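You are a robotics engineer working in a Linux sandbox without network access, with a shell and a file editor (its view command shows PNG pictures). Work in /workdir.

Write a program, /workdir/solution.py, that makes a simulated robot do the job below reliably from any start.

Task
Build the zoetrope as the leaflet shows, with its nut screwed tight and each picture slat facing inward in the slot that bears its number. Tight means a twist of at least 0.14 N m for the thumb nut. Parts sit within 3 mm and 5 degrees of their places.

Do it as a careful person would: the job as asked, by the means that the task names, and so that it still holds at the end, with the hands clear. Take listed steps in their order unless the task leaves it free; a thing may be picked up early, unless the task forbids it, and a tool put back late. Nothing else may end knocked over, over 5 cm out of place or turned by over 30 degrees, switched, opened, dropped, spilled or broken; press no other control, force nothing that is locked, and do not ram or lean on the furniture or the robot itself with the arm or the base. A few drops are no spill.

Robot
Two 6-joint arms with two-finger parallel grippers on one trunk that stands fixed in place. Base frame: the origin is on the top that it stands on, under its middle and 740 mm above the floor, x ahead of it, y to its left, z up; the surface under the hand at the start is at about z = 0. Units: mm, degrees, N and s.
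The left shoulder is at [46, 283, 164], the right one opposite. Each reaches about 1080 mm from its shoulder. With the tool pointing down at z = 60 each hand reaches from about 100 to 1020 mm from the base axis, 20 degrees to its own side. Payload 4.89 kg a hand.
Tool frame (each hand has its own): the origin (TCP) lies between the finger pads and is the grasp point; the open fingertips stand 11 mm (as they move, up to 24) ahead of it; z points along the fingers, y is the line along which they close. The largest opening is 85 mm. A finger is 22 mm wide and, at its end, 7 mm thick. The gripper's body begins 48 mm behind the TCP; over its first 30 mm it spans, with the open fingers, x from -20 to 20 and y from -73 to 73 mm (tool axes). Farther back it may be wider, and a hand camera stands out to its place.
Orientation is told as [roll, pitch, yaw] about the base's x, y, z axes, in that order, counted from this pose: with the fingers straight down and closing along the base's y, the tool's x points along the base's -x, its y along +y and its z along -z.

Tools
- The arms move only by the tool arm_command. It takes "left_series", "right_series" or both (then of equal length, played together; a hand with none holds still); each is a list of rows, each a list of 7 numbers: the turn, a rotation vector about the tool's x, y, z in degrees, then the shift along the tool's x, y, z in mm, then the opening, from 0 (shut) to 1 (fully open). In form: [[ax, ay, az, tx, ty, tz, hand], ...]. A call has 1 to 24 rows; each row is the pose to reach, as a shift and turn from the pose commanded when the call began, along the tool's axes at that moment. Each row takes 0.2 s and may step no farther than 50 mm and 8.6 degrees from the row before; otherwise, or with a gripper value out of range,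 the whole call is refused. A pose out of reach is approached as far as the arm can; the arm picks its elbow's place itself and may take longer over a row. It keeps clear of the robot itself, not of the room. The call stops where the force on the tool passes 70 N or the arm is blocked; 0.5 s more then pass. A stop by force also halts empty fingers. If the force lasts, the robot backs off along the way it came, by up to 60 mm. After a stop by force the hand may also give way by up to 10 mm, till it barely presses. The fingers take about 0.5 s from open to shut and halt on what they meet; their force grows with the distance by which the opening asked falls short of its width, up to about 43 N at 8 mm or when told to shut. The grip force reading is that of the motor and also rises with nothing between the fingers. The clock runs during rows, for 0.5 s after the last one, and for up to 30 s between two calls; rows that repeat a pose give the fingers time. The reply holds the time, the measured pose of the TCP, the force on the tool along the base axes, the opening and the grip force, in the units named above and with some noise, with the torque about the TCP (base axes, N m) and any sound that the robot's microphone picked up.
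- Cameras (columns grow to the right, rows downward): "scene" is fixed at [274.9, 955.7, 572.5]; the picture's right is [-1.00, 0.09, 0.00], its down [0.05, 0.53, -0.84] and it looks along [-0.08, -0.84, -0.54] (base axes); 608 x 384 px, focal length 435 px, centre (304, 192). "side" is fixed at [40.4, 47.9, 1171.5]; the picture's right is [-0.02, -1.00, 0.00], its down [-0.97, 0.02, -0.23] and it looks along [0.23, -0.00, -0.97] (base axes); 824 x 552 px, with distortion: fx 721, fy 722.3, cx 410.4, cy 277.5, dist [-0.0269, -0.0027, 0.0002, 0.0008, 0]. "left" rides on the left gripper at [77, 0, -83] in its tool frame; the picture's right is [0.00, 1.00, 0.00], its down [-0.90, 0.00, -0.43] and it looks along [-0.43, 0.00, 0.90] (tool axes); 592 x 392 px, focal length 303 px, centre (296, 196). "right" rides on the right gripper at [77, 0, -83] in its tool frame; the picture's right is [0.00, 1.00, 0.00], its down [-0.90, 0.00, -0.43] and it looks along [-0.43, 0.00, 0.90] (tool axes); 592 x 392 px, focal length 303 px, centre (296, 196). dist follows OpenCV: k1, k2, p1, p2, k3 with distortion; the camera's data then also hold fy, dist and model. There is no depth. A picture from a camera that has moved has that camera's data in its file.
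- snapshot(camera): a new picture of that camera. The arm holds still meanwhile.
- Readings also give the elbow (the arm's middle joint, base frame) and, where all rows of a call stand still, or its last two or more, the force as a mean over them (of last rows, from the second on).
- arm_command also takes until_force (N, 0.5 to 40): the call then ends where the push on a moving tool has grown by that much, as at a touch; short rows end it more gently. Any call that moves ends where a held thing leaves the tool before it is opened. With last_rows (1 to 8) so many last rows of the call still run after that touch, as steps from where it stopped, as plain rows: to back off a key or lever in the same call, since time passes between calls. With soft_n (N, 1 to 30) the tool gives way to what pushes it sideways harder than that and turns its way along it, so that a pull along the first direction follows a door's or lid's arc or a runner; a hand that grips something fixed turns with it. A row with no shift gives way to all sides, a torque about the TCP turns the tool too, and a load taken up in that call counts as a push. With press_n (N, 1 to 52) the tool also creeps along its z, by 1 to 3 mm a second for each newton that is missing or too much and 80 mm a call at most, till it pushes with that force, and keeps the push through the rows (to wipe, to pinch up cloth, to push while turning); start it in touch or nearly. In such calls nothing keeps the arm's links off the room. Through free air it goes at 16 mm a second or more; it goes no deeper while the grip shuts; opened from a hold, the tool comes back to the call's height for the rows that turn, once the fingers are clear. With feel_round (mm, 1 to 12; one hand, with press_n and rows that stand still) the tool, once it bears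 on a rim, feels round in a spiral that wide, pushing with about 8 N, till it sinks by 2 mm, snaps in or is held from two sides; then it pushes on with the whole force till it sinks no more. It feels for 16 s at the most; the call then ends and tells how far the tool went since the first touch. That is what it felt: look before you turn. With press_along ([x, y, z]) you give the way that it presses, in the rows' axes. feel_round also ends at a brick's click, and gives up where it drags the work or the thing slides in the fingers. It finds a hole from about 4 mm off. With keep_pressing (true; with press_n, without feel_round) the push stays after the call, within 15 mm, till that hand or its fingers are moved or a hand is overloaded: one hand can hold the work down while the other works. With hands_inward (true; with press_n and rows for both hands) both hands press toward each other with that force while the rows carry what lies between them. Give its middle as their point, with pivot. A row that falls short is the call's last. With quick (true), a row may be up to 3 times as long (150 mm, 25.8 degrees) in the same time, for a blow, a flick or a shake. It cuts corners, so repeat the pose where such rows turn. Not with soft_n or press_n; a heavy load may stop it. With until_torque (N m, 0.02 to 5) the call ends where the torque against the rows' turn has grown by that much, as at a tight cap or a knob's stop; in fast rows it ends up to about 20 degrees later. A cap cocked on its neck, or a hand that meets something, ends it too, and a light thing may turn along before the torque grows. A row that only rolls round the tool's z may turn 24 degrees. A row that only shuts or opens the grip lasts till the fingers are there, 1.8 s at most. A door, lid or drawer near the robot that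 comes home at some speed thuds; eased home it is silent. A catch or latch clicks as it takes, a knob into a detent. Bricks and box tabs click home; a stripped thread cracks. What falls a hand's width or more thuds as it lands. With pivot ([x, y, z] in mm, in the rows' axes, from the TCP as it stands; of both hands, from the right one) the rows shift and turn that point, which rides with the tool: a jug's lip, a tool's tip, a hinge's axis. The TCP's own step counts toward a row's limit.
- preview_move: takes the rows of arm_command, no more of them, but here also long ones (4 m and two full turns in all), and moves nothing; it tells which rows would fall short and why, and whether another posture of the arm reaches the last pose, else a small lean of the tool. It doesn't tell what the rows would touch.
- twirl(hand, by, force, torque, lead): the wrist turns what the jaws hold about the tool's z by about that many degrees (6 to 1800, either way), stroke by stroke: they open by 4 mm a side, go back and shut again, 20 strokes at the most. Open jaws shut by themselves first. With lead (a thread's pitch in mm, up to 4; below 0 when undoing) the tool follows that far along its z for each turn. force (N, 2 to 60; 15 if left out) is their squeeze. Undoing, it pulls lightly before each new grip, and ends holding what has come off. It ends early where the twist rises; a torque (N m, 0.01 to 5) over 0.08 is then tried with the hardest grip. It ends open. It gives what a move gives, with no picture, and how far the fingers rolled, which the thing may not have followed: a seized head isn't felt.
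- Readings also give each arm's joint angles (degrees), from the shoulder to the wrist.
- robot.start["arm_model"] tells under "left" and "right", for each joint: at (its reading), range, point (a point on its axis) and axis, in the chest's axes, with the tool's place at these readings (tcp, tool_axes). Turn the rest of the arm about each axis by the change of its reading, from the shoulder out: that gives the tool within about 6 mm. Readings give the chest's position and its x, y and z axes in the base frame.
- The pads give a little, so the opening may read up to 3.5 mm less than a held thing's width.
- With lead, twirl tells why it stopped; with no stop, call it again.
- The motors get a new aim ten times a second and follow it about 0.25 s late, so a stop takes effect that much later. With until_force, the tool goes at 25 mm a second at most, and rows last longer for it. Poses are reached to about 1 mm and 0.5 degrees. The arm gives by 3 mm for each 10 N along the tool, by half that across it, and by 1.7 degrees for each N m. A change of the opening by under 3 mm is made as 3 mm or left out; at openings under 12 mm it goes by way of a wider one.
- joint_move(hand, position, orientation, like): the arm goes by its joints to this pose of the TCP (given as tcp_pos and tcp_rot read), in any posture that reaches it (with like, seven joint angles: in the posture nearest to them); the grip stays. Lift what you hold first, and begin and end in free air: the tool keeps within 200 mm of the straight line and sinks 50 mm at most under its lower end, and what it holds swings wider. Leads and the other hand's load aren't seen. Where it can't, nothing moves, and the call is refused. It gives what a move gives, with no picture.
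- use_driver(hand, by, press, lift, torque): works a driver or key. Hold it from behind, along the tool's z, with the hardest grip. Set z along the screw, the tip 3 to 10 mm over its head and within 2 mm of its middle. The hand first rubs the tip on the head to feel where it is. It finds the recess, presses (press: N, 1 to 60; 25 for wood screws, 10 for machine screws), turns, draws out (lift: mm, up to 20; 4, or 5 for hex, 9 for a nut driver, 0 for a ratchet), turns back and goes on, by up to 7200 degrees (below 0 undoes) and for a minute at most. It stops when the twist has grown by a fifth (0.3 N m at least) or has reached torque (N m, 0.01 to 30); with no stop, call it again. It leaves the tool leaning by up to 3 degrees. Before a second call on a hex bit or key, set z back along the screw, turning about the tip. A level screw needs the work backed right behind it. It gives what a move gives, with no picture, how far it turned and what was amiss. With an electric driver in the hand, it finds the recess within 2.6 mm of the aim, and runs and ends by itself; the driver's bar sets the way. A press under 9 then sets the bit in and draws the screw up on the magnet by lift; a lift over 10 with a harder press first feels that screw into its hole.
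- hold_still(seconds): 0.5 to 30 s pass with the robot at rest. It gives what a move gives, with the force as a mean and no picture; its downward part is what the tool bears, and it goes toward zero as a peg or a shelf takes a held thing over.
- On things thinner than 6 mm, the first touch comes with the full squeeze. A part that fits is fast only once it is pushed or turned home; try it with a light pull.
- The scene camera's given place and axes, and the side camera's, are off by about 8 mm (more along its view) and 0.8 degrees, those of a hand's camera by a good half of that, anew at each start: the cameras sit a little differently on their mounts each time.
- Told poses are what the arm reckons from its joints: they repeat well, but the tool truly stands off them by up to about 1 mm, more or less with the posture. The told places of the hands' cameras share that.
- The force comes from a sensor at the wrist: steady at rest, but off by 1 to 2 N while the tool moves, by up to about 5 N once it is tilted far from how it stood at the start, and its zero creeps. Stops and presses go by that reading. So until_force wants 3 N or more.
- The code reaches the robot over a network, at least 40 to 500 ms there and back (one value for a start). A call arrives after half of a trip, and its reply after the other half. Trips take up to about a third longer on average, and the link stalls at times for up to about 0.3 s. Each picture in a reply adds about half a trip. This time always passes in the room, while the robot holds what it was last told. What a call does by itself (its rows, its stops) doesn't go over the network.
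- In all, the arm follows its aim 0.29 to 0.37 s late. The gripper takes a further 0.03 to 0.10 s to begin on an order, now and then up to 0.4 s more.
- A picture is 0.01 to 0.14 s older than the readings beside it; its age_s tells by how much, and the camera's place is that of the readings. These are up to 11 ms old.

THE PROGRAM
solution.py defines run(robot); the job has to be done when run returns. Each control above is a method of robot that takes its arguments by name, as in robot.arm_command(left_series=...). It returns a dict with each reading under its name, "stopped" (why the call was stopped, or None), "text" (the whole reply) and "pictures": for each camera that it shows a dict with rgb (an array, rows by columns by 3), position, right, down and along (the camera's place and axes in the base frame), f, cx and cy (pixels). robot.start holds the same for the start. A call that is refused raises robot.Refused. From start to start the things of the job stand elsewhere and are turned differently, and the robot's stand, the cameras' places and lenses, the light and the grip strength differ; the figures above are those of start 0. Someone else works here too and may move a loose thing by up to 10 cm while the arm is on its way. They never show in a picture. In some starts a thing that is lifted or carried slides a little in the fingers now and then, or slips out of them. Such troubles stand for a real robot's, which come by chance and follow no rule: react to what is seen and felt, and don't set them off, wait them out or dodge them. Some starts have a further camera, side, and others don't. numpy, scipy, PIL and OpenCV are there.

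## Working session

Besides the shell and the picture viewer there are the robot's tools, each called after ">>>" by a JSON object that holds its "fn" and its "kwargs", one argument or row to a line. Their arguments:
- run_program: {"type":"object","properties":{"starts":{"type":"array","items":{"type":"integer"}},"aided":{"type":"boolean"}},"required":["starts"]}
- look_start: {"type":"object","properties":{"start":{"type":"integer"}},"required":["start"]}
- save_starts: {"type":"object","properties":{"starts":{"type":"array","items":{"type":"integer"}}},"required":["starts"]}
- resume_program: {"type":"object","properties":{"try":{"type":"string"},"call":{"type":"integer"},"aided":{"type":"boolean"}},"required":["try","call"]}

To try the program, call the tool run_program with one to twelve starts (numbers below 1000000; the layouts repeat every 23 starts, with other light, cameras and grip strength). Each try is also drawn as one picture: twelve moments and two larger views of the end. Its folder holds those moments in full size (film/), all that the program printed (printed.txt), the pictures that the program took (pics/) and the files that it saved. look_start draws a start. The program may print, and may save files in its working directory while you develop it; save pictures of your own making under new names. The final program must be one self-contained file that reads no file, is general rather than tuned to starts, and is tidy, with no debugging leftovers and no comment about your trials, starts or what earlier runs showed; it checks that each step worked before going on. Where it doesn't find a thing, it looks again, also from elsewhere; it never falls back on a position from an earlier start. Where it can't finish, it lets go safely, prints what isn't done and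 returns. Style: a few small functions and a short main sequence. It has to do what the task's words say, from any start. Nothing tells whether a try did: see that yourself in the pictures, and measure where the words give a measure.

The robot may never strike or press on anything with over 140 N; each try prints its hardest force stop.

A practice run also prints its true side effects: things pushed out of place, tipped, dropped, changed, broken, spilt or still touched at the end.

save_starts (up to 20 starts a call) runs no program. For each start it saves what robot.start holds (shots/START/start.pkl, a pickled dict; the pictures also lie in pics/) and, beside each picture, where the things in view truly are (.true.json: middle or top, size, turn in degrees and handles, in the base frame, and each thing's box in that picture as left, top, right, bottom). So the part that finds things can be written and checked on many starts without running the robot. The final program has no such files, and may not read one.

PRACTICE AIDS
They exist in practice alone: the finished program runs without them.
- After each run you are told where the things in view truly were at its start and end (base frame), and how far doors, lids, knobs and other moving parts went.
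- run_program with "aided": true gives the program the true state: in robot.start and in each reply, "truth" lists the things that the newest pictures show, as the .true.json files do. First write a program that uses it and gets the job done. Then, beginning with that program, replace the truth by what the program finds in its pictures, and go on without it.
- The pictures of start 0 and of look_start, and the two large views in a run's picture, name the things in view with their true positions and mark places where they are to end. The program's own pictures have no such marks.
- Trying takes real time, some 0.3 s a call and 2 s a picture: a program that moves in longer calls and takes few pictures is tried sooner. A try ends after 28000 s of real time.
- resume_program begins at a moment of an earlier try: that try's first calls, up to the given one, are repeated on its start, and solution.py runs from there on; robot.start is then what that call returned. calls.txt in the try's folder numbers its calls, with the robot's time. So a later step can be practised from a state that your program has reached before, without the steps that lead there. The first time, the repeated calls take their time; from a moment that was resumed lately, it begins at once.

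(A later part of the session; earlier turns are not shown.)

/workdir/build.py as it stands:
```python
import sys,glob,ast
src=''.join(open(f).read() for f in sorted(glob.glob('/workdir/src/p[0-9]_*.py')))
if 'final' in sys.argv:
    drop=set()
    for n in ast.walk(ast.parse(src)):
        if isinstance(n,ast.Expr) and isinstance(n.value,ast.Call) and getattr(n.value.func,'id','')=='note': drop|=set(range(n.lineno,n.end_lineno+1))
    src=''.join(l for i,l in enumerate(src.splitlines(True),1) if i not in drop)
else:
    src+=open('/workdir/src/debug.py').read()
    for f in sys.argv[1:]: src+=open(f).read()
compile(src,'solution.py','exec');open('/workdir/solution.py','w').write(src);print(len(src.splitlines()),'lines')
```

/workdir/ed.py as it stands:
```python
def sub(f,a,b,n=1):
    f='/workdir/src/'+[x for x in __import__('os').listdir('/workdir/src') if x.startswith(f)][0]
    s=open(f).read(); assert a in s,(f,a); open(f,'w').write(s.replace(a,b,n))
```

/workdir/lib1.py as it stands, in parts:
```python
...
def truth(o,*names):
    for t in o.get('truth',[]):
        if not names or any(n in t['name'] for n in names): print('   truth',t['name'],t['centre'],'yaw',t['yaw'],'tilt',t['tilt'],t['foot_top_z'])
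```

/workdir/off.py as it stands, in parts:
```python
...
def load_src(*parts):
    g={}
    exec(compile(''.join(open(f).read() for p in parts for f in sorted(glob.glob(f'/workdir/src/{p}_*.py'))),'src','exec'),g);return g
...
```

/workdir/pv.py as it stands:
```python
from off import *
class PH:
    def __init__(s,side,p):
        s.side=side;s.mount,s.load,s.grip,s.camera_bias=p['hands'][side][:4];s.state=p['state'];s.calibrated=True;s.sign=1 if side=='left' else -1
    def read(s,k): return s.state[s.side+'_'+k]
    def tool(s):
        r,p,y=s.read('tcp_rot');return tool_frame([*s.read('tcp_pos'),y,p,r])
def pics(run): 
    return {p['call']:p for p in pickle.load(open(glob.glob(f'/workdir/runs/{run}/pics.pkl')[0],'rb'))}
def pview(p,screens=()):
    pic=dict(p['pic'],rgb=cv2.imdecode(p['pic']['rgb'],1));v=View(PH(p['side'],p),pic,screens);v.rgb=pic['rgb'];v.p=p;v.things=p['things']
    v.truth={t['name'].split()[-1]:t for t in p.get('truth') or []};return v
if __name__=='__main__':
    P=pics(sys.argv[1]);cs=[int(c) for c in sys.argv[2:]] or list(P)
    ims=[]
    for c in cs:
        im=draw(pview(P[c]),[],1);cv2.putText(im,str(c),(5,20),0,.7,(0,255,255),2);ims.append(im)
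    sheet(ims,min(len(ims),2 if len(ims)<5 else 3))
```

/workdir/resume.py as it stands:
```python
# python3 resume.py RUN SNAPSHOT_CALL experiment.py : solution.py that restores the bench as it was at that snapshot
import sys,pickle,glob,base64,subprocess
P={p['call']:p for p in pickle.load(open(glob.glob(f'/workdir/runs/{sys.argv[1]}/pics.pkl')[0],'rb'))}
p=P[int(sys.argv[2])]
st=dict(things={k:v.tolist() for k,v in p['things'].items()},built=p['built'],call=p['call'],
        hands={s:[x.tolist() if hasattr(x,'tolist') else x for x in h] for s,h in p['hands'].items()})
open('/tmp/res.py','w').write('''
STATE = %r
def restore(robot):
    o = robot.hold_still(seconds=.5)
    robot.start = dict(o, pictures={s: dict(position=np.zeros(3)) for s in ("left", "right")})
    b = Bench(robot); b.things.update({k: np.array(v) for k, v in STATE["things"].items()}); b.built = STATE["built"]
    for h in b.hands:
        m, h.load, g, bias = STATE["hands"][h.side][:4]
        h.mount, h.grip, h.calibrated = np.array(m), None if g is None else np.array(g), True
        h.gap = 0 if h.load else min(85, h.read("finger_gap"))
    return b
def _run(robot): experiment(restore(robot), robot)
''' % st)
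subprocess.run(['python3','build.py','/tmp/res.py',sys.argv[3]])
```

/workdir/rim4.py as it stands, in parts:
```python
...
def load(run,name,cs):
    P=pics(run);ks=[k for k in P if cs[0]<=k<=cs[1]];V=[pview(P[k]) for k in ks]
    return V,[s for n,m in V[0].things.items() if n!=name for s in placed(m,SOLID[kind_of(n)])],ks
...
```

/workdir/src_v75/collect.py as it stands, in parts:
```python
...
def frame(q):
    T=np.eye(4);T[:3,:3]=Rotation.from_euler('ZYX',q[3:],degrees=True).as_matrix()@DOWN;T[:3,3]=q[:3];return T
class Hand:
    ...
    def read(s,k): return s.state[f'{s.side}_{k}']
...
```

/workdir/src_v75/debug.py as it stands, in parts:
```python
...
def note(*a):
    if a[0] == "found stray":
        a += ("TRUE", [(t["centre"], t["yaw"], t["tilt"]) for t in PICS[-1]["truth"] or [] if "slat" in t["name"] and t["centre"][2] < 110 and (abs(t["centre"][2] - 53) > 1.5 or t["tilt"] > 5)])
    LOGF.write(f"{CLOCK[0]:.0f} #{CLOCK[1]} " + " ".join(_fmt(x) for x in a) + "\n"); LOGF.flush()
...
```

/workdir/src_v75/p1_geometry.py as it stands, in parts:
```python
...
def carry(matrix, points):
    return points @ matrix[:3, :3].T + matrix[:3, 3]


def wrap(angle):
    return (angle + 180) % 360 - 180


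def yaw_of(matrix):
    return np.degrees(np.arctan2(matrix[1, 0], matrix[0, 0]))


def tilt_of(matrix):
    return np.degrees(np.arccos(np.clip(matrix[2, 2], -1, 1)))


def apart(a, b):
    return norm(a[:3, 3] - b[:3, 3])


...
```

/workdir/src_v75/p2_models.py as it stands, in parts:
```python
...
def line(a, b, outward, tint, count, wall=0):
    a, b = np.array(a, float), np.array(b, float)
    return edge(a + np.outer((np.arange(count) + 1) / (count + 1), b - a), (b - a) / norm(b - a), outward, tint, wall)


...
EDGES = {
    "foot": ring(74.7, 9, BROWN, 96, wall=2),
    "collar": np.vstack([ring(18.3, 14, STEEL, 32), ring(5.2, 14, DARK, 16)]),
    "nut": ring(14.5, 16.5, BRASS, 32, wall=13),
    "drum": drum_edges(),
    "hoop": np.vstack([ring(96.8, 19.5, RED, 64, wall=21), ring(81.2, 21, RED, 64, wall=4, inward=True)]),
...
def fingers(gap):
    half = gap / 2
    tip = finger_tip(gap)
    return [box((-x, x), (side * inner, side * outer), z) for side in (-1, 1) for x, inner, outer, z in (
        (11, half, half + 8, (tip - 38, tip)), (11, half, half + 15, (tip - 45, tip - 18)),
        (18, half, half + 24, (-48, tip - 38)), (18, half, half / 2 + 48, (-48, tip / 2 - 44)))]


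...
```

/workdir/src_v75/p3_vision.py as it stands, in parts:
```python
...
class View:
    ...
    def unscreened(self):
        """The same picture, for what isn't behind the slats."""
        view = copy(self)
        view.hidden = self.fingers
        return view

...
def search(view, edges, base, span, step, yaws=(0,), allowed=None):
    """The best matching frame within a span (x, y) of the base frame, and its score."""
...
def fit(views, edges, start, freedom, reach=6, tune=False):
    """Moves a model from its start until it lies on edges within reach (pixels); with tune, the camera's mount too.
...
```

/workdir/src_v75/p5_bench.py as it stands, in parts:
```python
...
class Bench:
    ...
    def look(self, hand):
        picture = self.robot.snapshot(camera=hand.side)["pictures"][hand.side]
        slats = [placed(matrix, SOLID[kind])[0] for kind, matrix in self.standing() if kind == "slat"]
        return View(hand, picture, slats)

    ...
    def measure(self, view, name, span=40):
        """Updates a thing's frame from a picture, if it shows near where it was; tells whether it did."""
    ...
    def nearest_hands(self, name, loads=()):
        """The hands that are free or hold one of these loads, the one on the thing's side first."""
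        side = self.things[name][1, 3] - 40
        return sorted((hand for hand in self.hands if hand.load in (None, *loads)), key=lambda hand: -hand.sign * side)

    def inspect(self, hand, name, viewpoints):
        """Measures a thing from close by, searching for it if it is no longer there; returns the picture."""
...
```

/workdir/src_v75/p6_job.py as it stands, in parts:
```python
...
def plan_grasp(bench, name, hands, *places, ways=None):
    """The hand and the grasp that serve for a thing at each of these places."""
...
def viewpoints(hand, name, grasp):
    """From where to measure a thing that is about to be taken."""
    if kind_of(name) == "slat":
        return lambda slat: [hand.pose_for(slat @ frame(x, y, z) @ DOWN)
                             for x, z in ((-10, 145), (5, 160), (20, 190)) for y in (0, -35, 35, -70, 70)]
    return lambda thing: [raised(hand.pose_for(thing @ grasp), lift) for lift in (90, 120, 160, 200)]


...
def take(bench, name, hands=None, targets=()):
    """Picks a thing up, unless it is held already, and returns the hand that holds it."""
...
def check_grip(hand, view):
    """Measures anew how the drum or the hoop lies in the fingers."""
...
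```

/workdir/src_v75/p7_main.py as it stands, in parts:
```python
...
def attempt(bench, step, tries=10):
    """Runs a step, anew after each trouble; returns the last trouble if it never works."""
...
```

View /workdir/runs/075_start14/film.png

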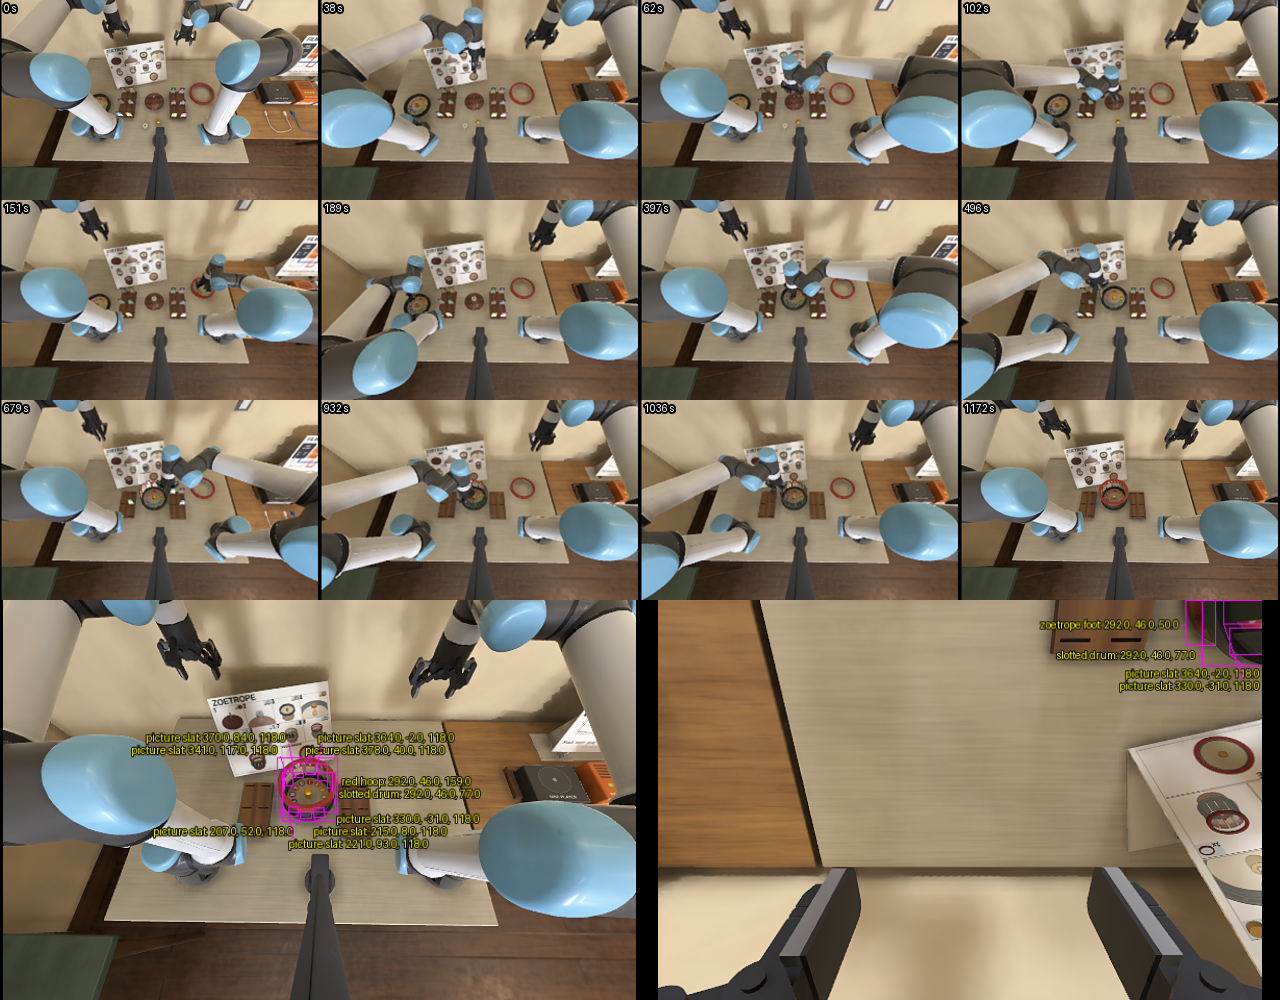

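```bash
cd /workdir; export OMP_NUM_THREADS=1; python3 - <<'E'
import difflib
def seq(run, dev):
    L=[l.split() for l in open(f"runs/{run}/calls.txt")]
    skip=set()
    if dev:
        for l in open(f"runs/{run}/log.txt"):
            w=l.split()
            if len(w)>2 and w[2]=="pic": skip.add(int(w[1][1:]))
    out=[];t0=0
    for l in L:
        t=float(l[1]);d=t-t0;t0=t
        if l[3]=="preview_move" or int(l[0]) in skip: continue
        out.append((l[3][0],int(l[0]),d))
    return out
A=seq("075_start14",0);B=seq("076_start14",1)
def groups(A):
    g=[[]]
    for x in A:
        g[-1].append(x)
        if x[0]=="s": g.append([])
    return g
ga,gb=groups(A),groups(B)
for a,b in zip(ga,gb):
    if len(a)!=len(b) or max(abs(x[2]-y[2]) for x,y in zip(a,b) if x[0]!="s" or 1)>.9:
        print(a[-1][1]," ".join(f"{x[2]:.1f}" for x in a[:18]),"\n   |",b[-1][1]," ".join(f"{x[2]:.1f}" for x in b[:18]))
E
cat > /tmp/t.py <<'E'
from pv import *
P=pics("076_start18")
for c in (211,213,220):
    v=pview(P[c]); h=v.hand
    for swing in (0,10,-10,20,-20,30,-30,40,-40,50,-50):
        st=v.tool@frame(z=15,pitch=swing)@frame(z=-15)@h.grip
        f,s=fit([v],EDGES["drum"],st,[5,5,5,5,5,5],20)
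        print(c,swing,round(s,2),carry(f,np.array([0,0,13])).round(1),round(tilt_of(f),1), end=" | ")
    print(v.truth["drum"]["centre"],v.truth["drum"]["tilt"])
E
cp /tmp/t.py t_sw.py; python3 t_sw.py
```

```text
162 0.9 1.0 0.9 1.8 1.5 1.2 1.1 4.3 1.4 1.7 1.6 1.8 1.0 2.1 0.1 
   | 166 0.9 1.0 0.9 1.8 1.5 1.2 1.2 4.3 1.4 1.7 1.6 0.9 1.0 1.1 0.1
175 0.9 1.0 0.9 1.7 2.4 0.9 0.1 
   | 175 0.9 0.9 1.8 1.6 1.2 0.2
187 1.0 1.0 1.7 2.3 1.1 0.1 
   | 184 2.1 1.3 2.7 2.0 0.1
199 0.9 1.0 1.5 2.4 1.0 0.1 
   | 201 3.2 1.1 0.1
206 1.0 1.0 1.7 1.6 1.1 0.1 
   | 229 1.2 0.1
215 2.1 1.3 2.7 2.0 0.1 
   | 244 1.0 0.9 1.8 1.5 1.2 1.1 2.8 0.9 0.1
232 3.1 1.0 0.1 
   | 250 1.0 2.8 1.0 1.6 1.1 0.1
260 1.1 0.2 
   | 259 1.7 3.0 2.7 1.9 0.1
272 0.9 1.0 1.7 1.8 1.1 1.1 2.8 0.1 
   | 277 1.0 1.7 5.1 51.4 51.5 59.4 12.3 1.3 1.2 1.7 2.6 4.6 1.7 0.1
278 1.0 2.7 1.0 1.6 1.1 0.1 
   | 282 3.5 0.1
287 1.7 2.9 2.5 2.8 0.1 
   | 287 3.6 0.1
305 1.0 1.6 4.7 51.1 51.9 60.5 11.6 1.6 1.2 1.7 2.5 4.5 1.8 0.1 
   | 293 1.3 2.2 0.1
315 3.6 0.1 
   | 307 1.2 3.1 2.7 1.8 0.0
321 1.4 2.1 0.1 
   | 312 3.6 0.1
327 1.0 3.5 0.2 
   | 317 3.6 0.1
336 1.1 3.2 2.6 1.7 0.1 
   | 323 1.3 2.2 0.1
346 3.5 0.1 
   | 339 1.3 3.1 2.2 2.0 0.1
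352 1.4 2.1 0.1 
   | 353 2.9 0.9 1.0 2.2 1.6 1.2 1.1 3.0 0.9 0.1
357 3.6 0.2 
   | 368 1.1 2.1 1.5 0.9 1.6 2.1 2.3 1.9 0.1
368 1.1 3.0 2.2 1.9 0.1 
   | 382 3.0 0.9 1.0 2.2 1.6 1.2 1.6 2.3 1.3 0.1
380 2.9 1.0 0.9 2.3 1.5 1.2 1.1 3.0 0.9 0.1 
   | 397 1.1 2.1 1.5 1.0 1.6 4.3 1.7 2.0 0.1
395 1.1 2.1 1.5 1.0 1.5 2.2 2.4 1.9 0.2 
   | 411 2.9 1.0 0.9 2.3 1.5 1.2 1.5 1.8 1.3 0.1
407 2.9 0.9 1.0 2.2 1.8 1.1 1.6 2.5 1.3 0.1 
   | 426 1.1 2.1 1.5 0.9 1.5 2.4 2.4 1.9 0.1
422 1.0 2.2 1.5 0.9 1.5 4.6 1.8 1.9 0.1 
   | 440 2.9 1.0 0.9 2.3 1.5 1.2 1.5 1.9 1.3 0.1
434 2.9 0.9 1.0 2.2 1.6 1.1 1.5 1.8 1.3 0.2 
   | 455 1.1 2.1 1.5 1.0 1.6 2.9 2.5 1.9 0.1
449 1.0 2.2 1.6 1.0 1.5 2.4 2.1 2.0 0.1 
   | 469 3.0 0.9 1.0 2.2 1.8 1.2 1.6 2.1 1.3 0.1
461 2.9 1.0 0.9 2.3 1.5 1.2 1.6 1.5 1.4 0.1 
   | 482 1.0 2.2 1.5 1.0 0.9 3.7 1.2 0.1
476 1.0 2.1 1.5 1.0 1.6 2.9 2.7 2.0 0.1 
   | 496 2.9 1.0 0.9 2.2 1.6 1.2 1.6 2.5 1.3 0.1
488 2.9 0.9 1.0 2.2 1.6 1.1 1.6 2.1 1.3 0.1 
   | 511 1.1 2.1 1.5 1.0 1.6 4.3 2.4 1.9 0.1
501 1.1 2.1 1.5 1.0 0.9 3.7 1.3 0.1 
   | 525 2.9 1.0 0.9 2.2 1.6 1.2 1.5 3.0 1.3 0.1
513 2.9 1.0 0.9 2.3 1.5 1.2 1.5 2.3 1.4 0.1 
   | 540 1.1 2.1 1.5 1.0 1.6 2.2 2.1 2.0 0.1
528 1.0 2.1 1.5 1.0 1.5 4.6 2.4 1.9 0.1 
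   | 554 3.0 0.9 1.0 2.3 1.5 1.2 1.5 3.8 1.3 0.3
540 3.0 0.9 0.9 2.3 1.5 1.2 1.5 3.1 1.4 0.1 
   | 573 1.0 2.0 0.9 1.0 1.4 1.5 1.0 1.5 4.8 1.7 1.9 2.0 0.1
555 1.0 2.1 1.5 0.9 1.6 2.1 2.3 1.9 0.1 
   | 588 1.0 3.1 1.0 0.9 2.3 1.7 1.2 1.5 4.3 1.4 0.1
567 3.0 0.9 0.9 2.3 1.5 1.2 1.5 3.8 1.3 0.1 
   | 606 1.2 2.1 1.5 1.0 1.5 2.6 3.4 2.1 0.1
583 1.0 2.1 1.6 0.9 1.6 4.7 2.0 1.9 2.0 0.1 
   | 621 4.0 1.0 0.9 2.2 1.6 1.2 1.5 4.8 1.1 1.3 0.1
596 0.9 3.2 0.9 1.0 2.2 1.7 1.2 1.6 4.6 1.3 0.1 
   | 636 1.1 2.1 1.7 1.0 1.6 3.1 2.0 1.9 0.1
617 1.0 2.0 1.0 0.9 1.5 1.9 1.0 1.5 2.6 2.7 1.9 0.1 
   | 650 2.9 1.0 0.9 2.3 1.5 1.2 1.5 4.4 1.3 0.1
630 3.1 1.0 0.9 2.2 1.6 1.1 1.5 4.8 1.1 1.3 0.1 
   | 663 1.1 2.0 1.6 0.9 0.9 2.4 1.1 0.1
645 1.1 2.1 1.5 1.0 1.6 3.1 1.9 1.9 0.1 
   | 677 2.9 1.0 0.9 2.3 1.5 1.2 1.5 3.7 1.4 0.1
657 3.0 0.9 1.0 2.2 1.6 1.1 1.6 4.3 1.4 0.1 
   | 691 1.0 2.1 1.6 0.9 1.7 4.7 1.9 3.5 1.6 0.1
670 1.1 2.1 1.5 1.0 0.9 2.2 1.2 0.1 
   | 696 2.9 0.1
682 2.9 1.0 0.9 2.3 1.5 1.2 1.6 3.5 1.3 0.1 
   | 762 3.8 0.9 0.9 2.3 0.9 2.6 1.1 1.0 2.9 1.0 2.2 0.9 2.4 1.1 1.0 1.6 0.9 2.3
696 1.1 2.1 1.5 0.9 1.6 4.7 1.8 3.6 1.5 0.1 
   | 767 3.0 0.1
702 1.0 2.9 0.1 
   | 813 3.8 1.1 0.9 2.3 0.9 2.4 1.1 0.9 3.0 0.9 2.3 0.9 2.4 1.1 0.9 1.5 1.0 2.2
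798 3.8 0.9 1.0 2.2 1.0 2.3 1.1 1.0 1.5 1.0 2.3 0.9 2.4 1.1 1.0 3.7 0.9 2.3 
   | 818 3.0 0.1
803 3.0 0.1 
   | 844 1.5 1.0 1.0 2.2 1.0 2.3 1.2 0.9 1.6 0.9 2.3 1.0 2.5 1.1 1.6 2.7 0.1
859 4.5 1.0 0.9 2.3 0.9 2.3 1.2 1.0 3.7 1.0 2.2 1.0 2.5 1.1 1.0 1.5 1.0 2.2 
   | 849 2.9 0.1
864 2.9 0.1 
   | 875 1.6 0.9 1.0 2.2 1.0 2.3 1.1 0.9 1.5 1.0 2.2 1.0 2.5 1.2 1.6 2.8 0.1
875 1.5 2.4 1.3 1.9 0.2 
   | 880 3.0 0.1
880 1.1 0.1 
   | 891 1.5 2.4 1.5 2.0 0.0
982 4.7 1.0 0.9 0.9 2.3 0.9 1.6 1.6 0.9 1.6 1.6 1.5 1.3 2.9 1.0 0.9 2.3 1.0 
   | 964 2.7 1.0 0.9 2.3 1.0 1.7 0.9 0.9 1.6 1.6 1.5 1.2 1.6 3.4 0.1
211 0 0.98 [248.3 455.7  13.7] 0.2 | 211 10 0.97 [248.3 455.7  13.7] 0.2 | 211 -10 0.98 [248.3 455.7  13.8] 0.2 | 211 20 0.97 [248.3 455.7  13.7] 0.2 | 211 -20 0.21 [250.6 460.1  15.9] 23.7 | 211 30 0.21 [249.4 454.6   7.4] 23.0 | 211 -30 0.1 [252.2 447.8   8.4] 18.7 | 211 40 0.11 [241.8 460.3   9. ] 41.6 | 211 -40 0.07 [251.4 449.    9.2] 37.0 | 211 50 0.1 [242.7 462.9   9.7] 52.3 | 211 -50 0.12 [253.  448.2   9.8] 49.0 | [248.0, 455.0, 13.0] 0
213 0 0.12 [243.6 457.3  67.4] 17.3 | 213 10 0.11 [247.5 458.9  63. ] 3.6 | 213 -10 0.11 [248.5 451.   66.4] 6.8 | 213 20 0.08 [247.8 459.7  61.9] 9.2 | 213 -20 1.0 [250.7 454.2  62.1] 30.9 | 213 30 0.09 [242.9 461.5  65.5] 26.9 | 213 -30 1.0 [250.7 454.2  62.1] 30.9 | 213 40 0.08 [239.9 460.3  64.1] 27.3 | 213 -40 1.0 [250.7 454.2  62.1] 30.9 | 213 50 0.09 [242.6 462.8  64.7] 41.8 | 213 -50 0.18 [249.4 452.9  63.7] 45.3 | [251.0, 453.0, 62.0] 31
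220 0 0.17 [285.3  79.7 132. ] 16.0 | 220 10 0.09 [289.5  81.4 128.3] 12.8 | 220 -10 0.13 [288.   78.8 131.5] 11.4 | 220 20 0.08 [277.6  83.3 139.9] 14.2 | 220 -20 0.16 [289.7  80.3 130.5] 15.8 | 220 30 0.09 [283.5  85.1 132.8] 31.2 | 220 -30 0.97 [291.6  80.8 126.2] 38.0 | 220 40 0.07 [289.   90.3 134.1] 46.0 | 220 -40 0.97 [291.6  80.8 126.2] 38.0 | 220 50 0.08 [287.8  90.  132.5] 49.8 | 220 -50 0.18 [291.9  80.8 132.7] 52.6 | [291.0, 80.0, 125.0] 38
```

```bash
cd /workdir; export OMP_NUM_THREADS=1; python3 - <<'E'
import glob,json,cv2,numpy as np,os
fs=sorted((f for f in glob.glob("runs/075_start14/pics/*.png") if not os.path.basename(f).startswith("000")),key=lambda f:int(os.path.basename(f).split("_")[0]))
snaps=[int(l.split()[0]) for l in open("runs/075_start14/calls.txt") if "snapshot" in l]
print(len(fs),len(snaps))
m=dict(zip(snaps,fs));ims=[]
for c in (138,162,175,187,199,206):
    f=m[c];j=json.load(open(f[:-3]+"json"));print(c,f,{k:np.round(v,2).tolist() for k,v in j.items() if k in("position","right","along")})
    im=cv2.imread(f);cv2.putText(im,str(c),(5,20),0,.7,(0,255,255),2);ims.append(im)
cv2.imwrite("v/a.png",np.vstack([np.hstack(ims[:3]),np.hstack(ims[3:])]))
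E
sed -n '/STEP the drum/,/chose take the drum/p' runs/076_start14/log.txt | cut -c1-170 | grep -v -e preview -e unreach
```

```text
82 82
138 runs/075_start14/pics/156_right.png {'position': [219.6, -40.5, 177.5], 'right': [-0.5, -0.87, -0.0], 'along': [-0.56, 0.33, -0.76]}
162 runs/075_start14/pics/183_right.png {'position': [302.7, -309.1, 197.0], 'right': [0.0, 1.0, 0.0], 'along': [0.44, 0.0, -0.9]}
175 runs/075_start14/pics/197_right.png {'position': [303.5, -309.9, 197.0], 'right': [0.0, 1.0, 0.0], 'along': [0.44, 0.0, -0.9]}
187 runs/075_start14/pics/210_right.png {'position': [304.6, -309.6, 197.8], 'right': [0.0, 1.0, 0.0], 'along': [0.43, -0.0, -0.9]}
199 runs/075_start14/pics/223_right.png {'position': [304.5, -309.2, 197.6], 'right': [0.0, 1.0, 0.0], 'along': [0.43, -0.0, -0.9]}
206 runs/075_start14/pics/230_right.png {'position': [303.9, -310.3, 162.2], 'right': [-0.01, 1.0, 0.0], 'along': [0.44, 0.0, -0.9]}
106 #129 STEP the drum
109 #131 reply arm_command [head pan, tilt: [1.3, 64.3]]
112 #132 reply arm_command [head pan, tilt: [1.3, 64.3]]
112 #134 chose take the nut right [135.7 10.0 27.0 150.0 -15.0 0.00] cost 51.4 room 14.0
112 #136 chose get a view right [135.7 10.0 117.0 150.0 -15.0 0.00] cost 0 room 24.5
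117 #138 reply arm_command [head pan, tilt: [1.3, 64.3]]
119 #139 reply arm_command [head pan, tilt: [1.3, 64.3]]
119 #140 measure nut right <[132.9 15.6 0.00 0.00 0.00 0.00]> support 0.97 moved 3.60
120 #142 reply arm_command [head pan, tilt: [1.3, 64.3]]
121 #143 reply arm_command [head pan, tilt: [1.3, 64.3]]
122 #144 reply arm_command [head pan, tilt: [1.3, 64.3]]
124 #145 reply arm_command [head pan, tilt: [1.3, 64.3]]
124 #145 feel right [0.09 -0.19 0.40 -0.00 0.10 -0.20] [-0.50 0.20 0.70] None
124 #145 before closing [136.7 13.3 27.4 150.0 -14.9 -0.20] [-0.50 0.20 0.70]
126 #146 reply arm_command [head pan, tilt: [1.3, 64.3]]
126 #146 closed nut 29.2 43.9 [-0.10 -0.60 0.80]
126 #147 pic closed
127 #148 reply arm_command [head pan, tilt: [1.3, 64.3]]
127 #149 pic lifted
127 #151 chose put it down right [375.5 -310.0 27.3 -0.03 -15.0 -0.00] cost 17.9 room 16.4
130 #153 reply arm_command [head pan, tilt: [1.3, 64.3]]
134 #154 reply arm_command [head pan, tilt: [1.3, 64.3]]
136 #155 reply arm_command [head pan, tilt: [1.3, 64.3]]
137 #156 reply arm_command [head pan, tilt: [1.3, 64.3]]
137 #156 feel right [-0.39 -0.20 0.61 -0.17 0.10 0.00] [-0.50 0.30 -0.10] None
139 #157 reply arm_command [head pan, tilt: [1.3, 64.3]]
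140 #158 reply arm_command [head pan, tilt: [1.3, 64.3]]
140 #160 chose take the nut right [380.0 -310.0 24.5 -0.03 0.00 0.00] cost 0.20 room 28.4
140 #162 chose get a view right [380.0 -310.0 114.5 -0.03 0.00 0.00] cost 0 room 50.7
141 #164 reply arm_command [head pan, tilt: [1.3, 64.3]]
142 #165 reply arm_command [head pan, tilt: [1.3, 64.3]]
142 #166 measure nut right <[380.6 -310.4 0.00 -150.0 0.00 0.00]> support 0.84 moved 0.73
144 #168 reply arm_command [head pan, tilt: [1.3, 64.3]]
144 #169 reply arm_command [head pan, tilt: [1.3, 64.3]]
146 #170 reply arm_command [head pan, tilt: [1.3, 64.3]]
146 #170 feel right [0.50 -0.49 0.30 0.33 0.00 0.10] [0.20 0.00 0.00] None
146 #170 before closing [381.1 -310.9 24.8 0.30 0.00 0.10] [0.20 0.00 0.00]
148 #171 reply arm_command [head pan, tilt: [1.3, 64.3]]
148 #171 closed nut 29.2 43.4 [-0.50 0.10 0.30]
148 #172 pic closed
149 #173 reply arm_command [head pan, tilt: [1.3, 64.3]]
149 #174 pic lifted
152 #177 reply arm_command [head pan, tilt: [1.3, 64.3]]
153 #178 reply arm_command [head pan, tilt: [1.3, 64.3]]
153 #180 chose get a view left [293.0 47.6 150.0 -0.00 0.00 0.00] cost 0 room 36.3
156 #182 reply arm_command [head pan, tilt: [1.3, 64.3]]
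158 #183 reply arm_command [head pan, tilt: [1.3, 64.3]]
158 #184 measure foot left <[292.9 47.5 0.00 0.00 0.00 0.00]> support 0.88 moved 0.17
158 #195 chose take the drum left [257.9 465.1 33.0 -60.0 35.0 0.00] cost 7.27 room 12.8
```

View /workdir/v/a.png

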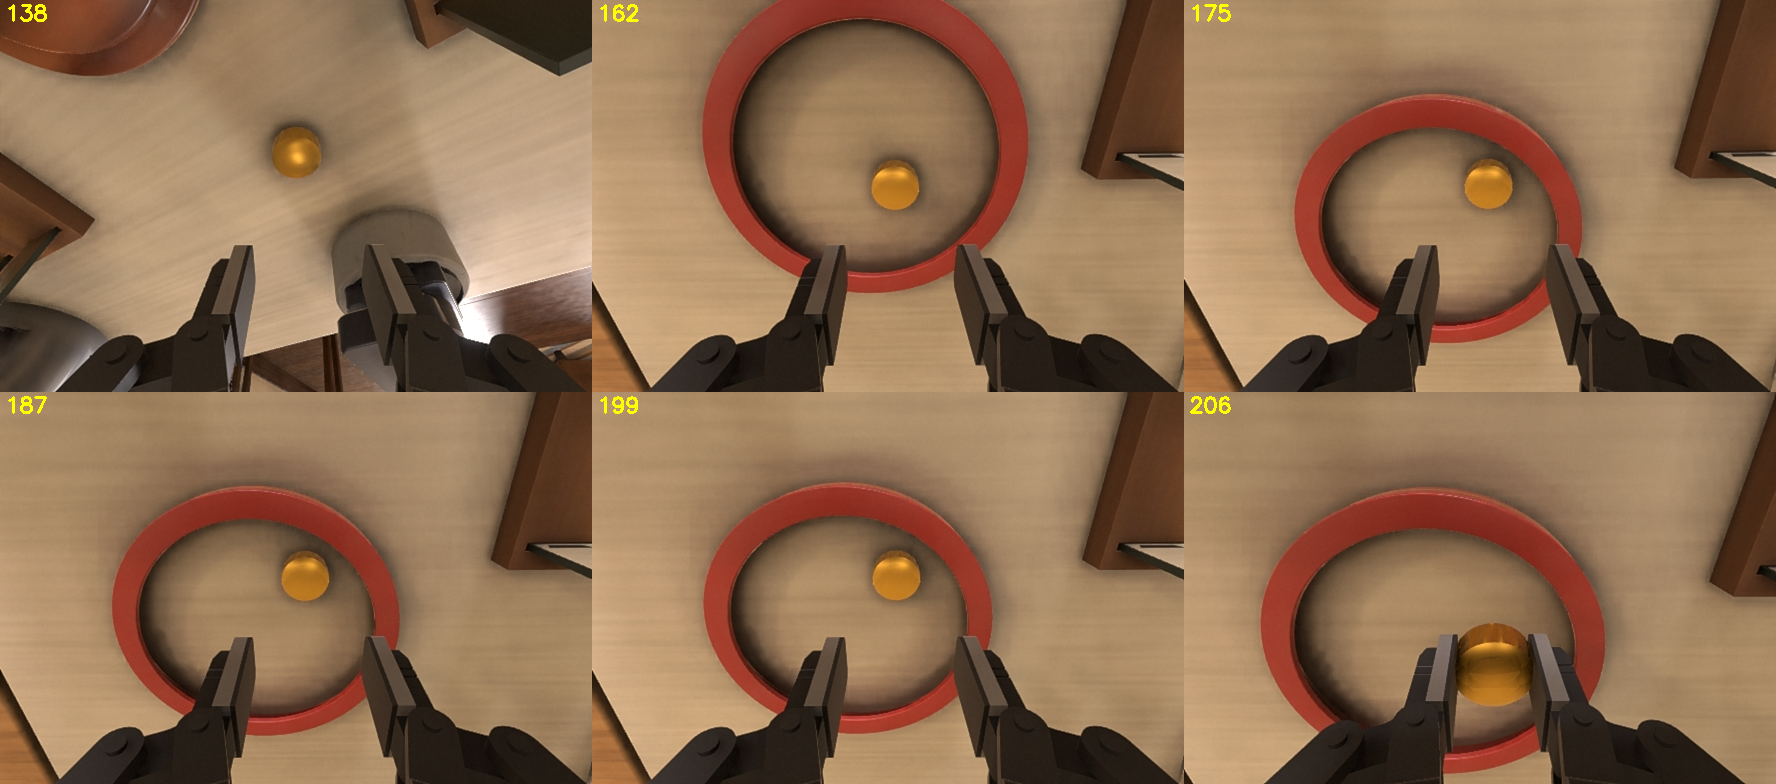

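```bash
cd /workdir; export OMP_NUM_THREADS=1; python3 - <<'E'
from ed import sub
sub('p6','''    """Measures anew how the drum or the hoop lies in the fingers."""
    view = view.unscreened()
    freedom = [5, 5, 5, 5 * (hand.load == "drum"), 5, 5]
    found, support = fit([view], EDGES[hand.load], view.tool @ hand.grip, freedom, 14)
    note("grip", hand.load, hand.grip, "seen", inv(view.tool) @ found, support)
    if support > .35:
        hand.grip = inv(view.tool) @ found
''','''    """Measures anew how the drum or the hoop lies in the fingers: it may have slid, or swung about their line."""
    view, freedom = view.unscreened(), [5, 5, 5, 5 * (hand.load == "drum"), 5, 5]
    for swing in (0, -15, 15, -30, 30, -45, 45):
        start = view.tool @ frame(z=15, pitch=swing) @ frame(z=-15) @ hand.grip
        found, support = fit([view], EDGES[hand.load], start, freedom, 20 if swing else 14)
        note("grip", hand.load, hand.grip, "seen", inv(view.tool) @ found, swing, support)
        if support > (.6 if swing or hand.load == "drum" else .35):
            hand.grip = inv(view.tool) @ found
            return
''')
sub('p6','''    hand = take(bench, "drum", [bench.left])
''','''    hand = take(bench, "drum", [bench.left])
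    check_grip(hand, bench.look(hand))
''')
sub('p6','''        planned = bench.things[name]
        hand, grasp = plan_grasp(bench, name, hands or bench.nearest_hands(name), planned, *targets)
        bench.inspect(hand, name, viewpoints(hand, name, grasp))
        if apart(planned, bench.things[name]) < 8 and abs(wrap(yaw_of(planned) - yaw_of(bench.things[name]))) < 5:
''','''        planned, hoop = bench.things[name], bench.things["hoop"]
        hand, grasp = plan_grasp(bench, name, hands or bench.nearest_hands(name), planned, *targets)
        view = bench.inspect(hand, name, viewpoints(hand, name, grasp))
        if name in ("collar", "nut") and apart(planned, hoop) < 160:  # its rim may have come into the fingers' way
            bench.measure(view, "hoop", 100)
        moved = max(apart(planned, bench.things[name]), apart(hoop, bench.things["hoop"]))
        if moved < 8 and abs(wrap(yaw_of(planned) - yaw_of(bench.things[name]))) < 5:
''')
E
python3 build.py; cat off.py | head -20
cat > t_h.py <<'E'
from pv import *
import time,re
import off
off.note=lambda *a:None
class B(Bench):
    def __init__(s,t): s.things=dict(t);s.built=[]
B.measure.__globals__['note']=lambda *a:None
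n=0
for run in sorted(glob.glob('runs/0[67]*/log.txt')):
    calls=[(int(l.split()[1][1:]),l.split()[3]) for l in open(run,errors='ignore') if re.search(r"measure (nut|collar)",l)]
    if not calls: continue
    try: P=pics(run.split('/')[1])
    except Exception: continue
    for c,name in calls:
        if c not in P or "hoop" not in P[c]['things']: continue
        t=P[c]['things'];d=apart(t[name],t['hoop'])
        if d<260:
            v=pview(P[c]);b=B(t);t0=time.process_time();ok=b.measure(v,"hoop",100)
            print(run[5:17],c,name,round(d),ok,round(apart(t['hoop'],b.things['hoop']),1),round(time.process_time()-t0,2),end=" | ")
E
timeout 150 python3 t_h.py
```

```text
1715 lines
import pickle,glob,sys,time
def load_src(*parts):
    g={}
    exec(compile(''.join(open(f).read() for p in parts for f in sorted(glob.glob(f'/workdir/src/{p}_*.py'))),'src','exec'),g);return g
globals().update({k:v for k,v in load_src('p1','p2','p3').items() if not k.startswith('__')})
np.set_printoptions(precision=2,suppress=True,linewidth=200)
class FH:
    def __init__(s,side,st):
        s.side=side;s.mount=np.eye(4);s.state=st;r,p,y=st[side+'_tcp_rot']
        s.camera_bias=st['pictures'][side]['position']-(tool_frame([*st[side+'_tcp_pos'],y,p,r])@CAMERA)[:3,3]
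    def read(s,k): return s.state[s.side+'_'+k]
def load(s):
    L,st,TR=pickle.load(open(glob.glob(f'/workdir/runs/01[01]_start{s}/log.pkl')[0],'rb'))
    return L,{h:FH(h,st) for h in('left','right')},TR
def view(l,H,screens=()):
    h=H[l['side']];h.state=l['state'];v=View(h,l['pic'],screens);v.rgb=l['pic']['rgb'];v.truth={t['name'].split()[-1]:t for t in l.get('truth') or []};return v
def draw(v,items,scale=2,mask=False,crop=None):
    im=cv2.resize((255*(v.rgb[...,::-1]/255)**.7).astype(np.uint8),None,fx=scale,fy=scale,interpolation=cv2.INTER_CUBIC)
    if mask:
        cs,_=cv2.findContours(cv2.resize(v.hidden.astype(np.uint8),None,fx=scale,fy=scale),cv2.RETR_LIST,cv2.CHAIN_APPROX_NONE);cv2.drawContours(im,cs,-1,(0,255,0),1)
Traceback (most recent call last):
  File "/workdir/t_h.py", line 5, in <module>
    class B(Bench):
            ^^^^^
NameError: name 'Bench' is not defined
```

```bash
cd /workdir; export OMP_NUM_THREADS=1; python3 - <<'E'
s=open('t_h.py').read()
s=s.replace("class B(Bench):","Bench=load_src('p1','p2','p3','p4','p5')['Bench']\nclass B(Bench):")
open('t_h.py','w').write(s)
E
timeout 150 python3 t_h.py
cat > exp5.py <<'E'
def experiment(bench, robot):
    print(attempt(bench, mount_drum, 3))
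    print(attempt(bench, start_nut, 3))
E
python3 resume.py 076_start18 213 exp5.py
```

```text
065_start213 79 nut 188 True 11.4 0.05 | 066_start254 483 nut 158 False 0.0 0.05 | 066_start254 495 nut 155 False 0.0 0.05 | 066_start254 507 nut 158 False 0.0 0.05 | 066_start254 606 nut 158 False 0.0 0.05 | 066_start254 618 nut 158 False 0.0 0.05 | 066_start254 630 nut 157 False 0.0 0.05 | 066_start254 729 nut 158 False 0.0 0.05 | 066_start254 741 nut 158 False 0.0 0.05 | 066_start254 753 nut 158 False 0.0 0.05 | 066_start254 852 nut 158 False 0.0 0.05 | 066_start254 864 nut 158 False 0.0 0.05 | 066_start254 876 nut 158 False 0.0 0.05 | 066_start254 975 nut 158 False 0.0 0.05 | 066_start254 987 nut 154 False 0.0 0.05 | 066_start254 992 nut 128 False 0.0 0.05 | 066_start254 1091 nut 159 False 0.0 0.05 | 066_start254 1103 nut 158 False 0.0 0.05 | 066_start254 1115 nut 158 False 0.0 0.05 | 066_start254 1219 nut 155 False 0.0 0.05 | 066_start254 1231 nut 158 False 0.0 0.05 | 066_start254 1243 nut 158 False 0.0 0.05 | 068_start281 142 nut 258 False 0.0 0.05 | 072_start276 180 nut 154 True 6.5 0.05 | 072_start276 185 nut 145 True 6.6 0.05 | 072_start276 192 nut 145 True 6.7 0.05 | 073_start276 32 nut 180 False 0.0 0.05 | 073_start276 58 nut 129 True 6.4 0.05 | 073_start276 65 nut 149 True 6.8 0.05 | 074_start276 180 nut 129 True 6.3 0.05 | 074_start276 187 nut 150 True 6.5 0.05 | 074_start276 376 nut 129 True 6.5 0.05 | 074_start276 381 nut 155 True 6.8 0.05 | 074_start276 388 nut 155 True 6.7 0.05 | 074_start276 431 nut 181 False 0.0 0.05 | 074_start276 456 nut 129 True 6.3 0.05 | 074_start276 463 nut 119 True 5.3 0.05 | 076_start14/ 166 nut 11 True 11.2 0.05 | 1730 lines
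```

>>> {"fn": "resume_program", "kwargs": {
  "try": "076_start18",
  "call": 213,
  "aided": true
}}

```text
start 18: the program ran to its end; ended at 327 s after 42 calls; force stops 0; side effects: zt nut is still touched; picture: runs/077_start18/film.png
truly, at the start (base frame, mm): zoetrope foot middle [289.0, 83.0, 50.0], turned -93.0 degrees; steel collar middle [101.0, 121.0, 7.0], turned -124.0 degrees; slotted drum middle [248.0, 455.0, 13.0], turned -105.0 degrees; picture slat middle [265.0, -96.0, 53.0], turned -90.0 degrees; picture slat middle [170.0, 216.0, 53.0], turned -90.0 degrees; picture slat middle [360.0, 216.0, 53.0], turned -90.0 degrees; picture slat middle [170.0, -96.0, 53.0], turned -90.0 degrees; picture slat middle [265.0, 216.0, 53.0], turned -90.0 degrees; picture slat middle [360.0, -96.0, 53.0], turned -90.0 degrees; picture slat middle [170.0, 280.0, 53.0], turned -90.0 degrees; picture slat middle [265.0, -160.0, 53.0], turned -90.0 degrees; picture slat middle [360.0, -160.0, 53.0], turned -90.0 degrees; picture slat middle [265.0, 280.0, 53.0], turned -90.0 degrees; picture slat middle [170.0, -160.0, 53.0], turned -90.0 degrees; picture slat middle [360.0, 280.0, 53.0], turned -90.0 degrees; red hoop middle [245.0, -342.0, 10.0], turned -69.0 degrees
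truly, at the end (base frame, mm): zoetrope foot middle [289.0, 83.0, 50.0], turned -93.0 degrees; steel collar middle [289.0, 83.0, 57.0], turned -125.0 degrees; slotted drum middle [289.0, 83.0, 77.0], turned -89.0 degrees; picture slat middle [265.0, -96.0, 53.0], turned -90.0 degrees; picture slat middle [170.0, 216.0, 53.0], turned -90.0 degrees; picture slat middle [360.0, 216.0, 53.0], turned -90.0 degrees; picture slat middle [170.0, -96.0, 53.0], turned -90.0 degrees; picture slat middle [265.0, 216.0, 53.0], turned -90.0 degrees; picture slat middle [360.0, -96.0, 53.0], turned -90.0 degrees; picture slat middle [170.0, 280.0, 53.0], turned -90.0 degrees; picture slat middle [265.0, -160.0, 53.0], turned -90.0 degrees; picture slat middle [360.0, -160.0, 53.0], turned -90.0 degrees; picture slat middle [265.0, 280.0, 53.0], turned -90.0 degrees; picture slat middle [170.0, -160.0, 53.0], turned -90.0 degrees; picture slat middle [360.0, 280.0, 53.0], turned -90.0 degrees; red hoop middle [245.0, -342.0, 10.0], turned -69.0 degrees
None
None
```

```bash
cd /workdir; export OMP_NUM_THREADS=1; grep -v -e preview -e unreach -e "head pan" runs/077_start18/log.txt | cut -c1-190
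cat > exp6.py <<'E'
def experiment(bench, robot):
    print(attempt(bench, hold_nut, 3))
E
python3 resume.py 076_start14 166 exp6.py
```

```text
261 #3 truth-in-hand!! drum [-6.97 0.18 2.81] tilt 37 0.25 at [253.1 450.0 379.5] gap 27.2
264 #4 truth-in-hand!! drum [-6.75 0.47 3.56] tilt 37 0.77 at [520.7 350.2 380.0] gap 27.2
264 #6 chose get a view right [289.2 83.1 150.0 -0.00 0.00 0.00] cost 0 room 25.4
268 #8 truth-in-hand!! drum [-6.87 0.62 2.87] tilt 37 0.70 at [521.2 350.1 380.5] gap 27.2
271 #9 truth-in-hand!! drum [-6.79 -0.19 2.92] tilt 37 0.70 at [521.3 349.9 380.5] gap 27.2
271 #10 truth-in-hand!! drum [-6.79 -0.19 2.92] tilt 37 0.70 at [521.3 349.9 380.5] gap 27.2
271 #10 measure foot right <[289.3 83.3 0.00 0.00 0.00 0.00]> support 0.74 moved 0.20
271 #11 truth-in-hand!! drum [-6.79 -0.19 2.92] tilt 37 0.70 at [521.3 349.9 380.5] gap 27.2
271 #11 grip drum <[-14.4 0.00 31.7 129.3 23.9 153.7]> seen <[-17.0 -0.16 29.5 125.9 26.7 151.2]> 0 0.14
271 #11 grip drum <[-14.4 0.00 31.7 129.3 23.9 153.7]> seen <[-17.0 1.05 27.6 128.0 28.4 146.8]> -15 0.14
271 #11 grip drum <[-14.4 0.00 31.7 129.3 23.9 153.7]> seen <[-4.41 -4.98 29.6 131.9 20.8 173.0]> 15 0.11
271 #11 grip drum <[-14.4 0.00 31.7 129.3 23.9 153.7]> seen <[-25.5 0.98 28.5 107.0 44.9 115.6]> -30 0.97
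278 #16 chose put the drum on left [303.4 70.1 97.1 -47.5 72.1 -5.08] cost 5.17 room 19.9
286 #19 reply arm_command [the left forearm leant on something, up to 6 N]
286 #20 truth-in-hand drum [-0.36 -0.52 0.04] tilt 0 0.02 at [302.5 70.3 151.4] gap 27.2
286 #20 grip drum <[-25.5 0.98 28.5 107.0 44.9 115.6]> seen <[-25.5 0.96 28.6 107.0 44.8 115.3]> 0 0.98
288 #21 reply arm_command [the left forearm leant on something, up to 17 N]
290 #22 reply arm_command [the left forearm leant on something, up to 70 N hardest press of base, trunk or arm so far: 62 N stops so far: 1 stopped in row 4 (left hand): the arm was blocked;
290 #22 feel left [1.06 -2.16 36.3 -0.48 -1.18 -0.08] [-1.60 0.20 -3.20] stopped in row 4 (left hand): the arm was blocked; the commanded pose is now the measured one
290 #22 lower drum [0 0] short 36.3
292 #23 reply arm_command [hardest press of base, trunk or arm so far: 62 N stops so far: 1]
293 #24 reply arm_command [hardest press of base, trunk or arm so far: 62 N stops so far: 1]
295 #25 truth-in-hand!! drum [-0.35 -0.10 0.18] tilt 3 0.04 at [305.4 69.7 121.4] gap 27.2
295 #25 reply arm_command [the left forearm leant on something, up to 5 N hardest press of base, trunk or arm so far: 62 N stops so far: 1 stopped in row 3 (left hand): the force on the tool
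295 #25 feel left [0.26 -0.26 24.4 0.22 0.02 0.12] [-2.30 0.20 -3.60] stopped in row 3 (left hand): the force on the tool changed by as much as was asked; the commanded pose now lies on the 
297 #26 truth-in-hand!! drum [0.26 -0.91 -0.46] tilt 2 0.32 at [303.7 70.5 98.5] gap 27.2
297 #26 reply arm_command [the left forearm leant on something, up to 5 N hardest press of base, trunk or arm so far: 62 N stops so far: 1]
297 #26 feel left [-1.70 0.80 1.48 -0.10 0.30 -0.10] [-6.40 2.20 1.10] None
297 #26 lower drum [1.60 0.00] short 1.48
299 #27 reply arm_command [the left forearm leant on something, up to 4 N hardest press of base, trunk or arm so far: 62 N stops so far: 1 stopped in row 1 (left hand): the force on the tool
299 #27 feel left [0.00 -0.20 3.40 0.10 0.00 0.00] [-4.90 1.20 -2.90] stopped in row 1 (left hand): the force on the tool changed by as much as was asked; the commanded pose now lies on the 
301 #28 reply arm_command [hardest press of base, trunk or arm so far: 62 N stops so far: 1]
302 #29 reply arm_command [hardest press of base, trunk or arm so far: 62 N stops so far: 1]
306 #32 reply arm_command [hardest press of base, trunk or arm so far: 62 N stops so far: 1]
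310 #33 reply arm_command [hardest press of base, trunk or arm so far: 62 N stops so far: 1]
310 #35 chose put the nut on right [289.2 83.3 122.6 -0.00 0.00 0.00] cost 2.65 room 79.0
315 #37 reply arm_command [hardest press of base, trunk or arm so far: 62 N stops so far: 1]
318 #38 reply arm_command [hardest press of base, trunk or arm so far: 62 N stops so far: 1]
318 #39 measure drum right <[289.2 83.4 64.0 1.08 0.00 0.00]> support 0.90 moved 0.08
320 #40 reply arm_command [hardest press of base, trunk or arm so far: 62 N stops so far: 1]
322 #41 reply arm_command [hardest press of base, trunk or arm so far: 62 N stops so far: 1 stopped in row 3 (right hand): the force on the tool changed by as much as was asked; the commande
322 #41 feel right [-0.29 -0.08 5.60 -0.10 0.30 0.00] [0.50 -0.60 1.80] stopped in row 3 (right hand): the force on the tool changed by as much as was asked; the commanded pose now lies on t
327 #42 reply arm_command [the right tool went since the first touch: [0.1, 0.0, 0.0] hardest press of base, trunk or arm so far: 62 N stops so far: 1 stopped in row 3 (right hand): it sank 
327 #42 nut felt [0 0] [-0.19 -0.08 -0.40 -0.10 0.30 0.10]
327 #42 END cpu 0.48
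1729 lines
```

>>> {"fn": "resume_program", "kwargs": {
  "try": "075_start14",
  "call": 175
}}

```text
start 14: the program ran to its end; ended at 166 s after 24 calls; force stops 0; side effects: zt nut is still touched; picture: runs/078_start14/film.png
truly, at the start (base frame, mm): zoetrope foot middle [293.0, 47.0, 50.0], turned -78.0 degrees; steel collar middle [103.0, 105.0, 7.0], turned -76.0 degrees; slotted drum middle [254.0, 477.0, 13.0], turned -99.0 degrees; picture slat middle [265.0, -96.0, 53.0], turned -90.0 degrees; picture slat middle [170.0, 216.0, 53.0], turned -90.0 degrees; picture slat middle [360.0, 216.0, 53.0], turned -90.0 degrees; picture slat middle [170.0, -96.0, 53.0], turned -90.0 degrees; picture slat middle [265.0, 216.0, 53.0], turned -90.0 degrees; picture slat middle [360.0, -96.0, 53.0], turned -90.0 degrees; picture slat middle [170.0, 280.0, 53.0], turned -90.0 degrees; picture slat middle [265.0, -160.0, 53.0], turned -90.0 degrees; picture slat middle [360.0, -160.0, 53.0], turned -90.0 degrees; picture slat middle [265.0, 280.0, 53.0], turned -90.0 degrees; picture slat middle [170.0, -160.0, 53.0], turned -90.0 degrees; picture slat middle [360.0, 280.0, 53.0], turned -90.0 degrees; red hoop middle [368.0, -329.0, 10.0], turned -60.0 degrees
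truly, at the end (base frame, mm): zoetrope foot middle [293.0, 47.0, 50.0], turned -78.0 degrees; steel collar middle [293.0, 47.0, 57.0], turned -76.0 degrees; slotted drum middle [254.0, 477.0, 13.0], turned -99.0 degrees; picture slat middle [265.0, -96.0, 53.0], turned -90.0 degrees; picture slat middle [170.0, 216.0, 53.0], turned -90.0 degrees; picture slat middle [360.0, 216.0, 53.0], turned -90.0 degrees; picture slat middle [170.0, -96.0, 53.0], turned -90.0 degrees; picture slat middle [265.0, 216.0, 53.0], turned -90.0 degrees; picture slat middle [360.0, -96.0, 53.0], turned -90.0 degrees; picture slat middle [170.0, 280.0, 53.0], turned -90.0 degrees; picture slat middle [265.0, -160.0, 53.0], turned -90.0 degrees; picture slat middle [360.0, -160.0, 53.0], turned -90.0 degrees; picture slat middle [265.0, 280.0, 53.0], turned -90.0 degrees; picture slat middle [170.0, -160.0, 53.0], turned -90.0 degrees; picture slat middle [360.0, 280.0, 53.0], turned -90.0 degrees; red hoop middle [422.0, -344.0, 10.0], turned -61.0 degrees
None
```

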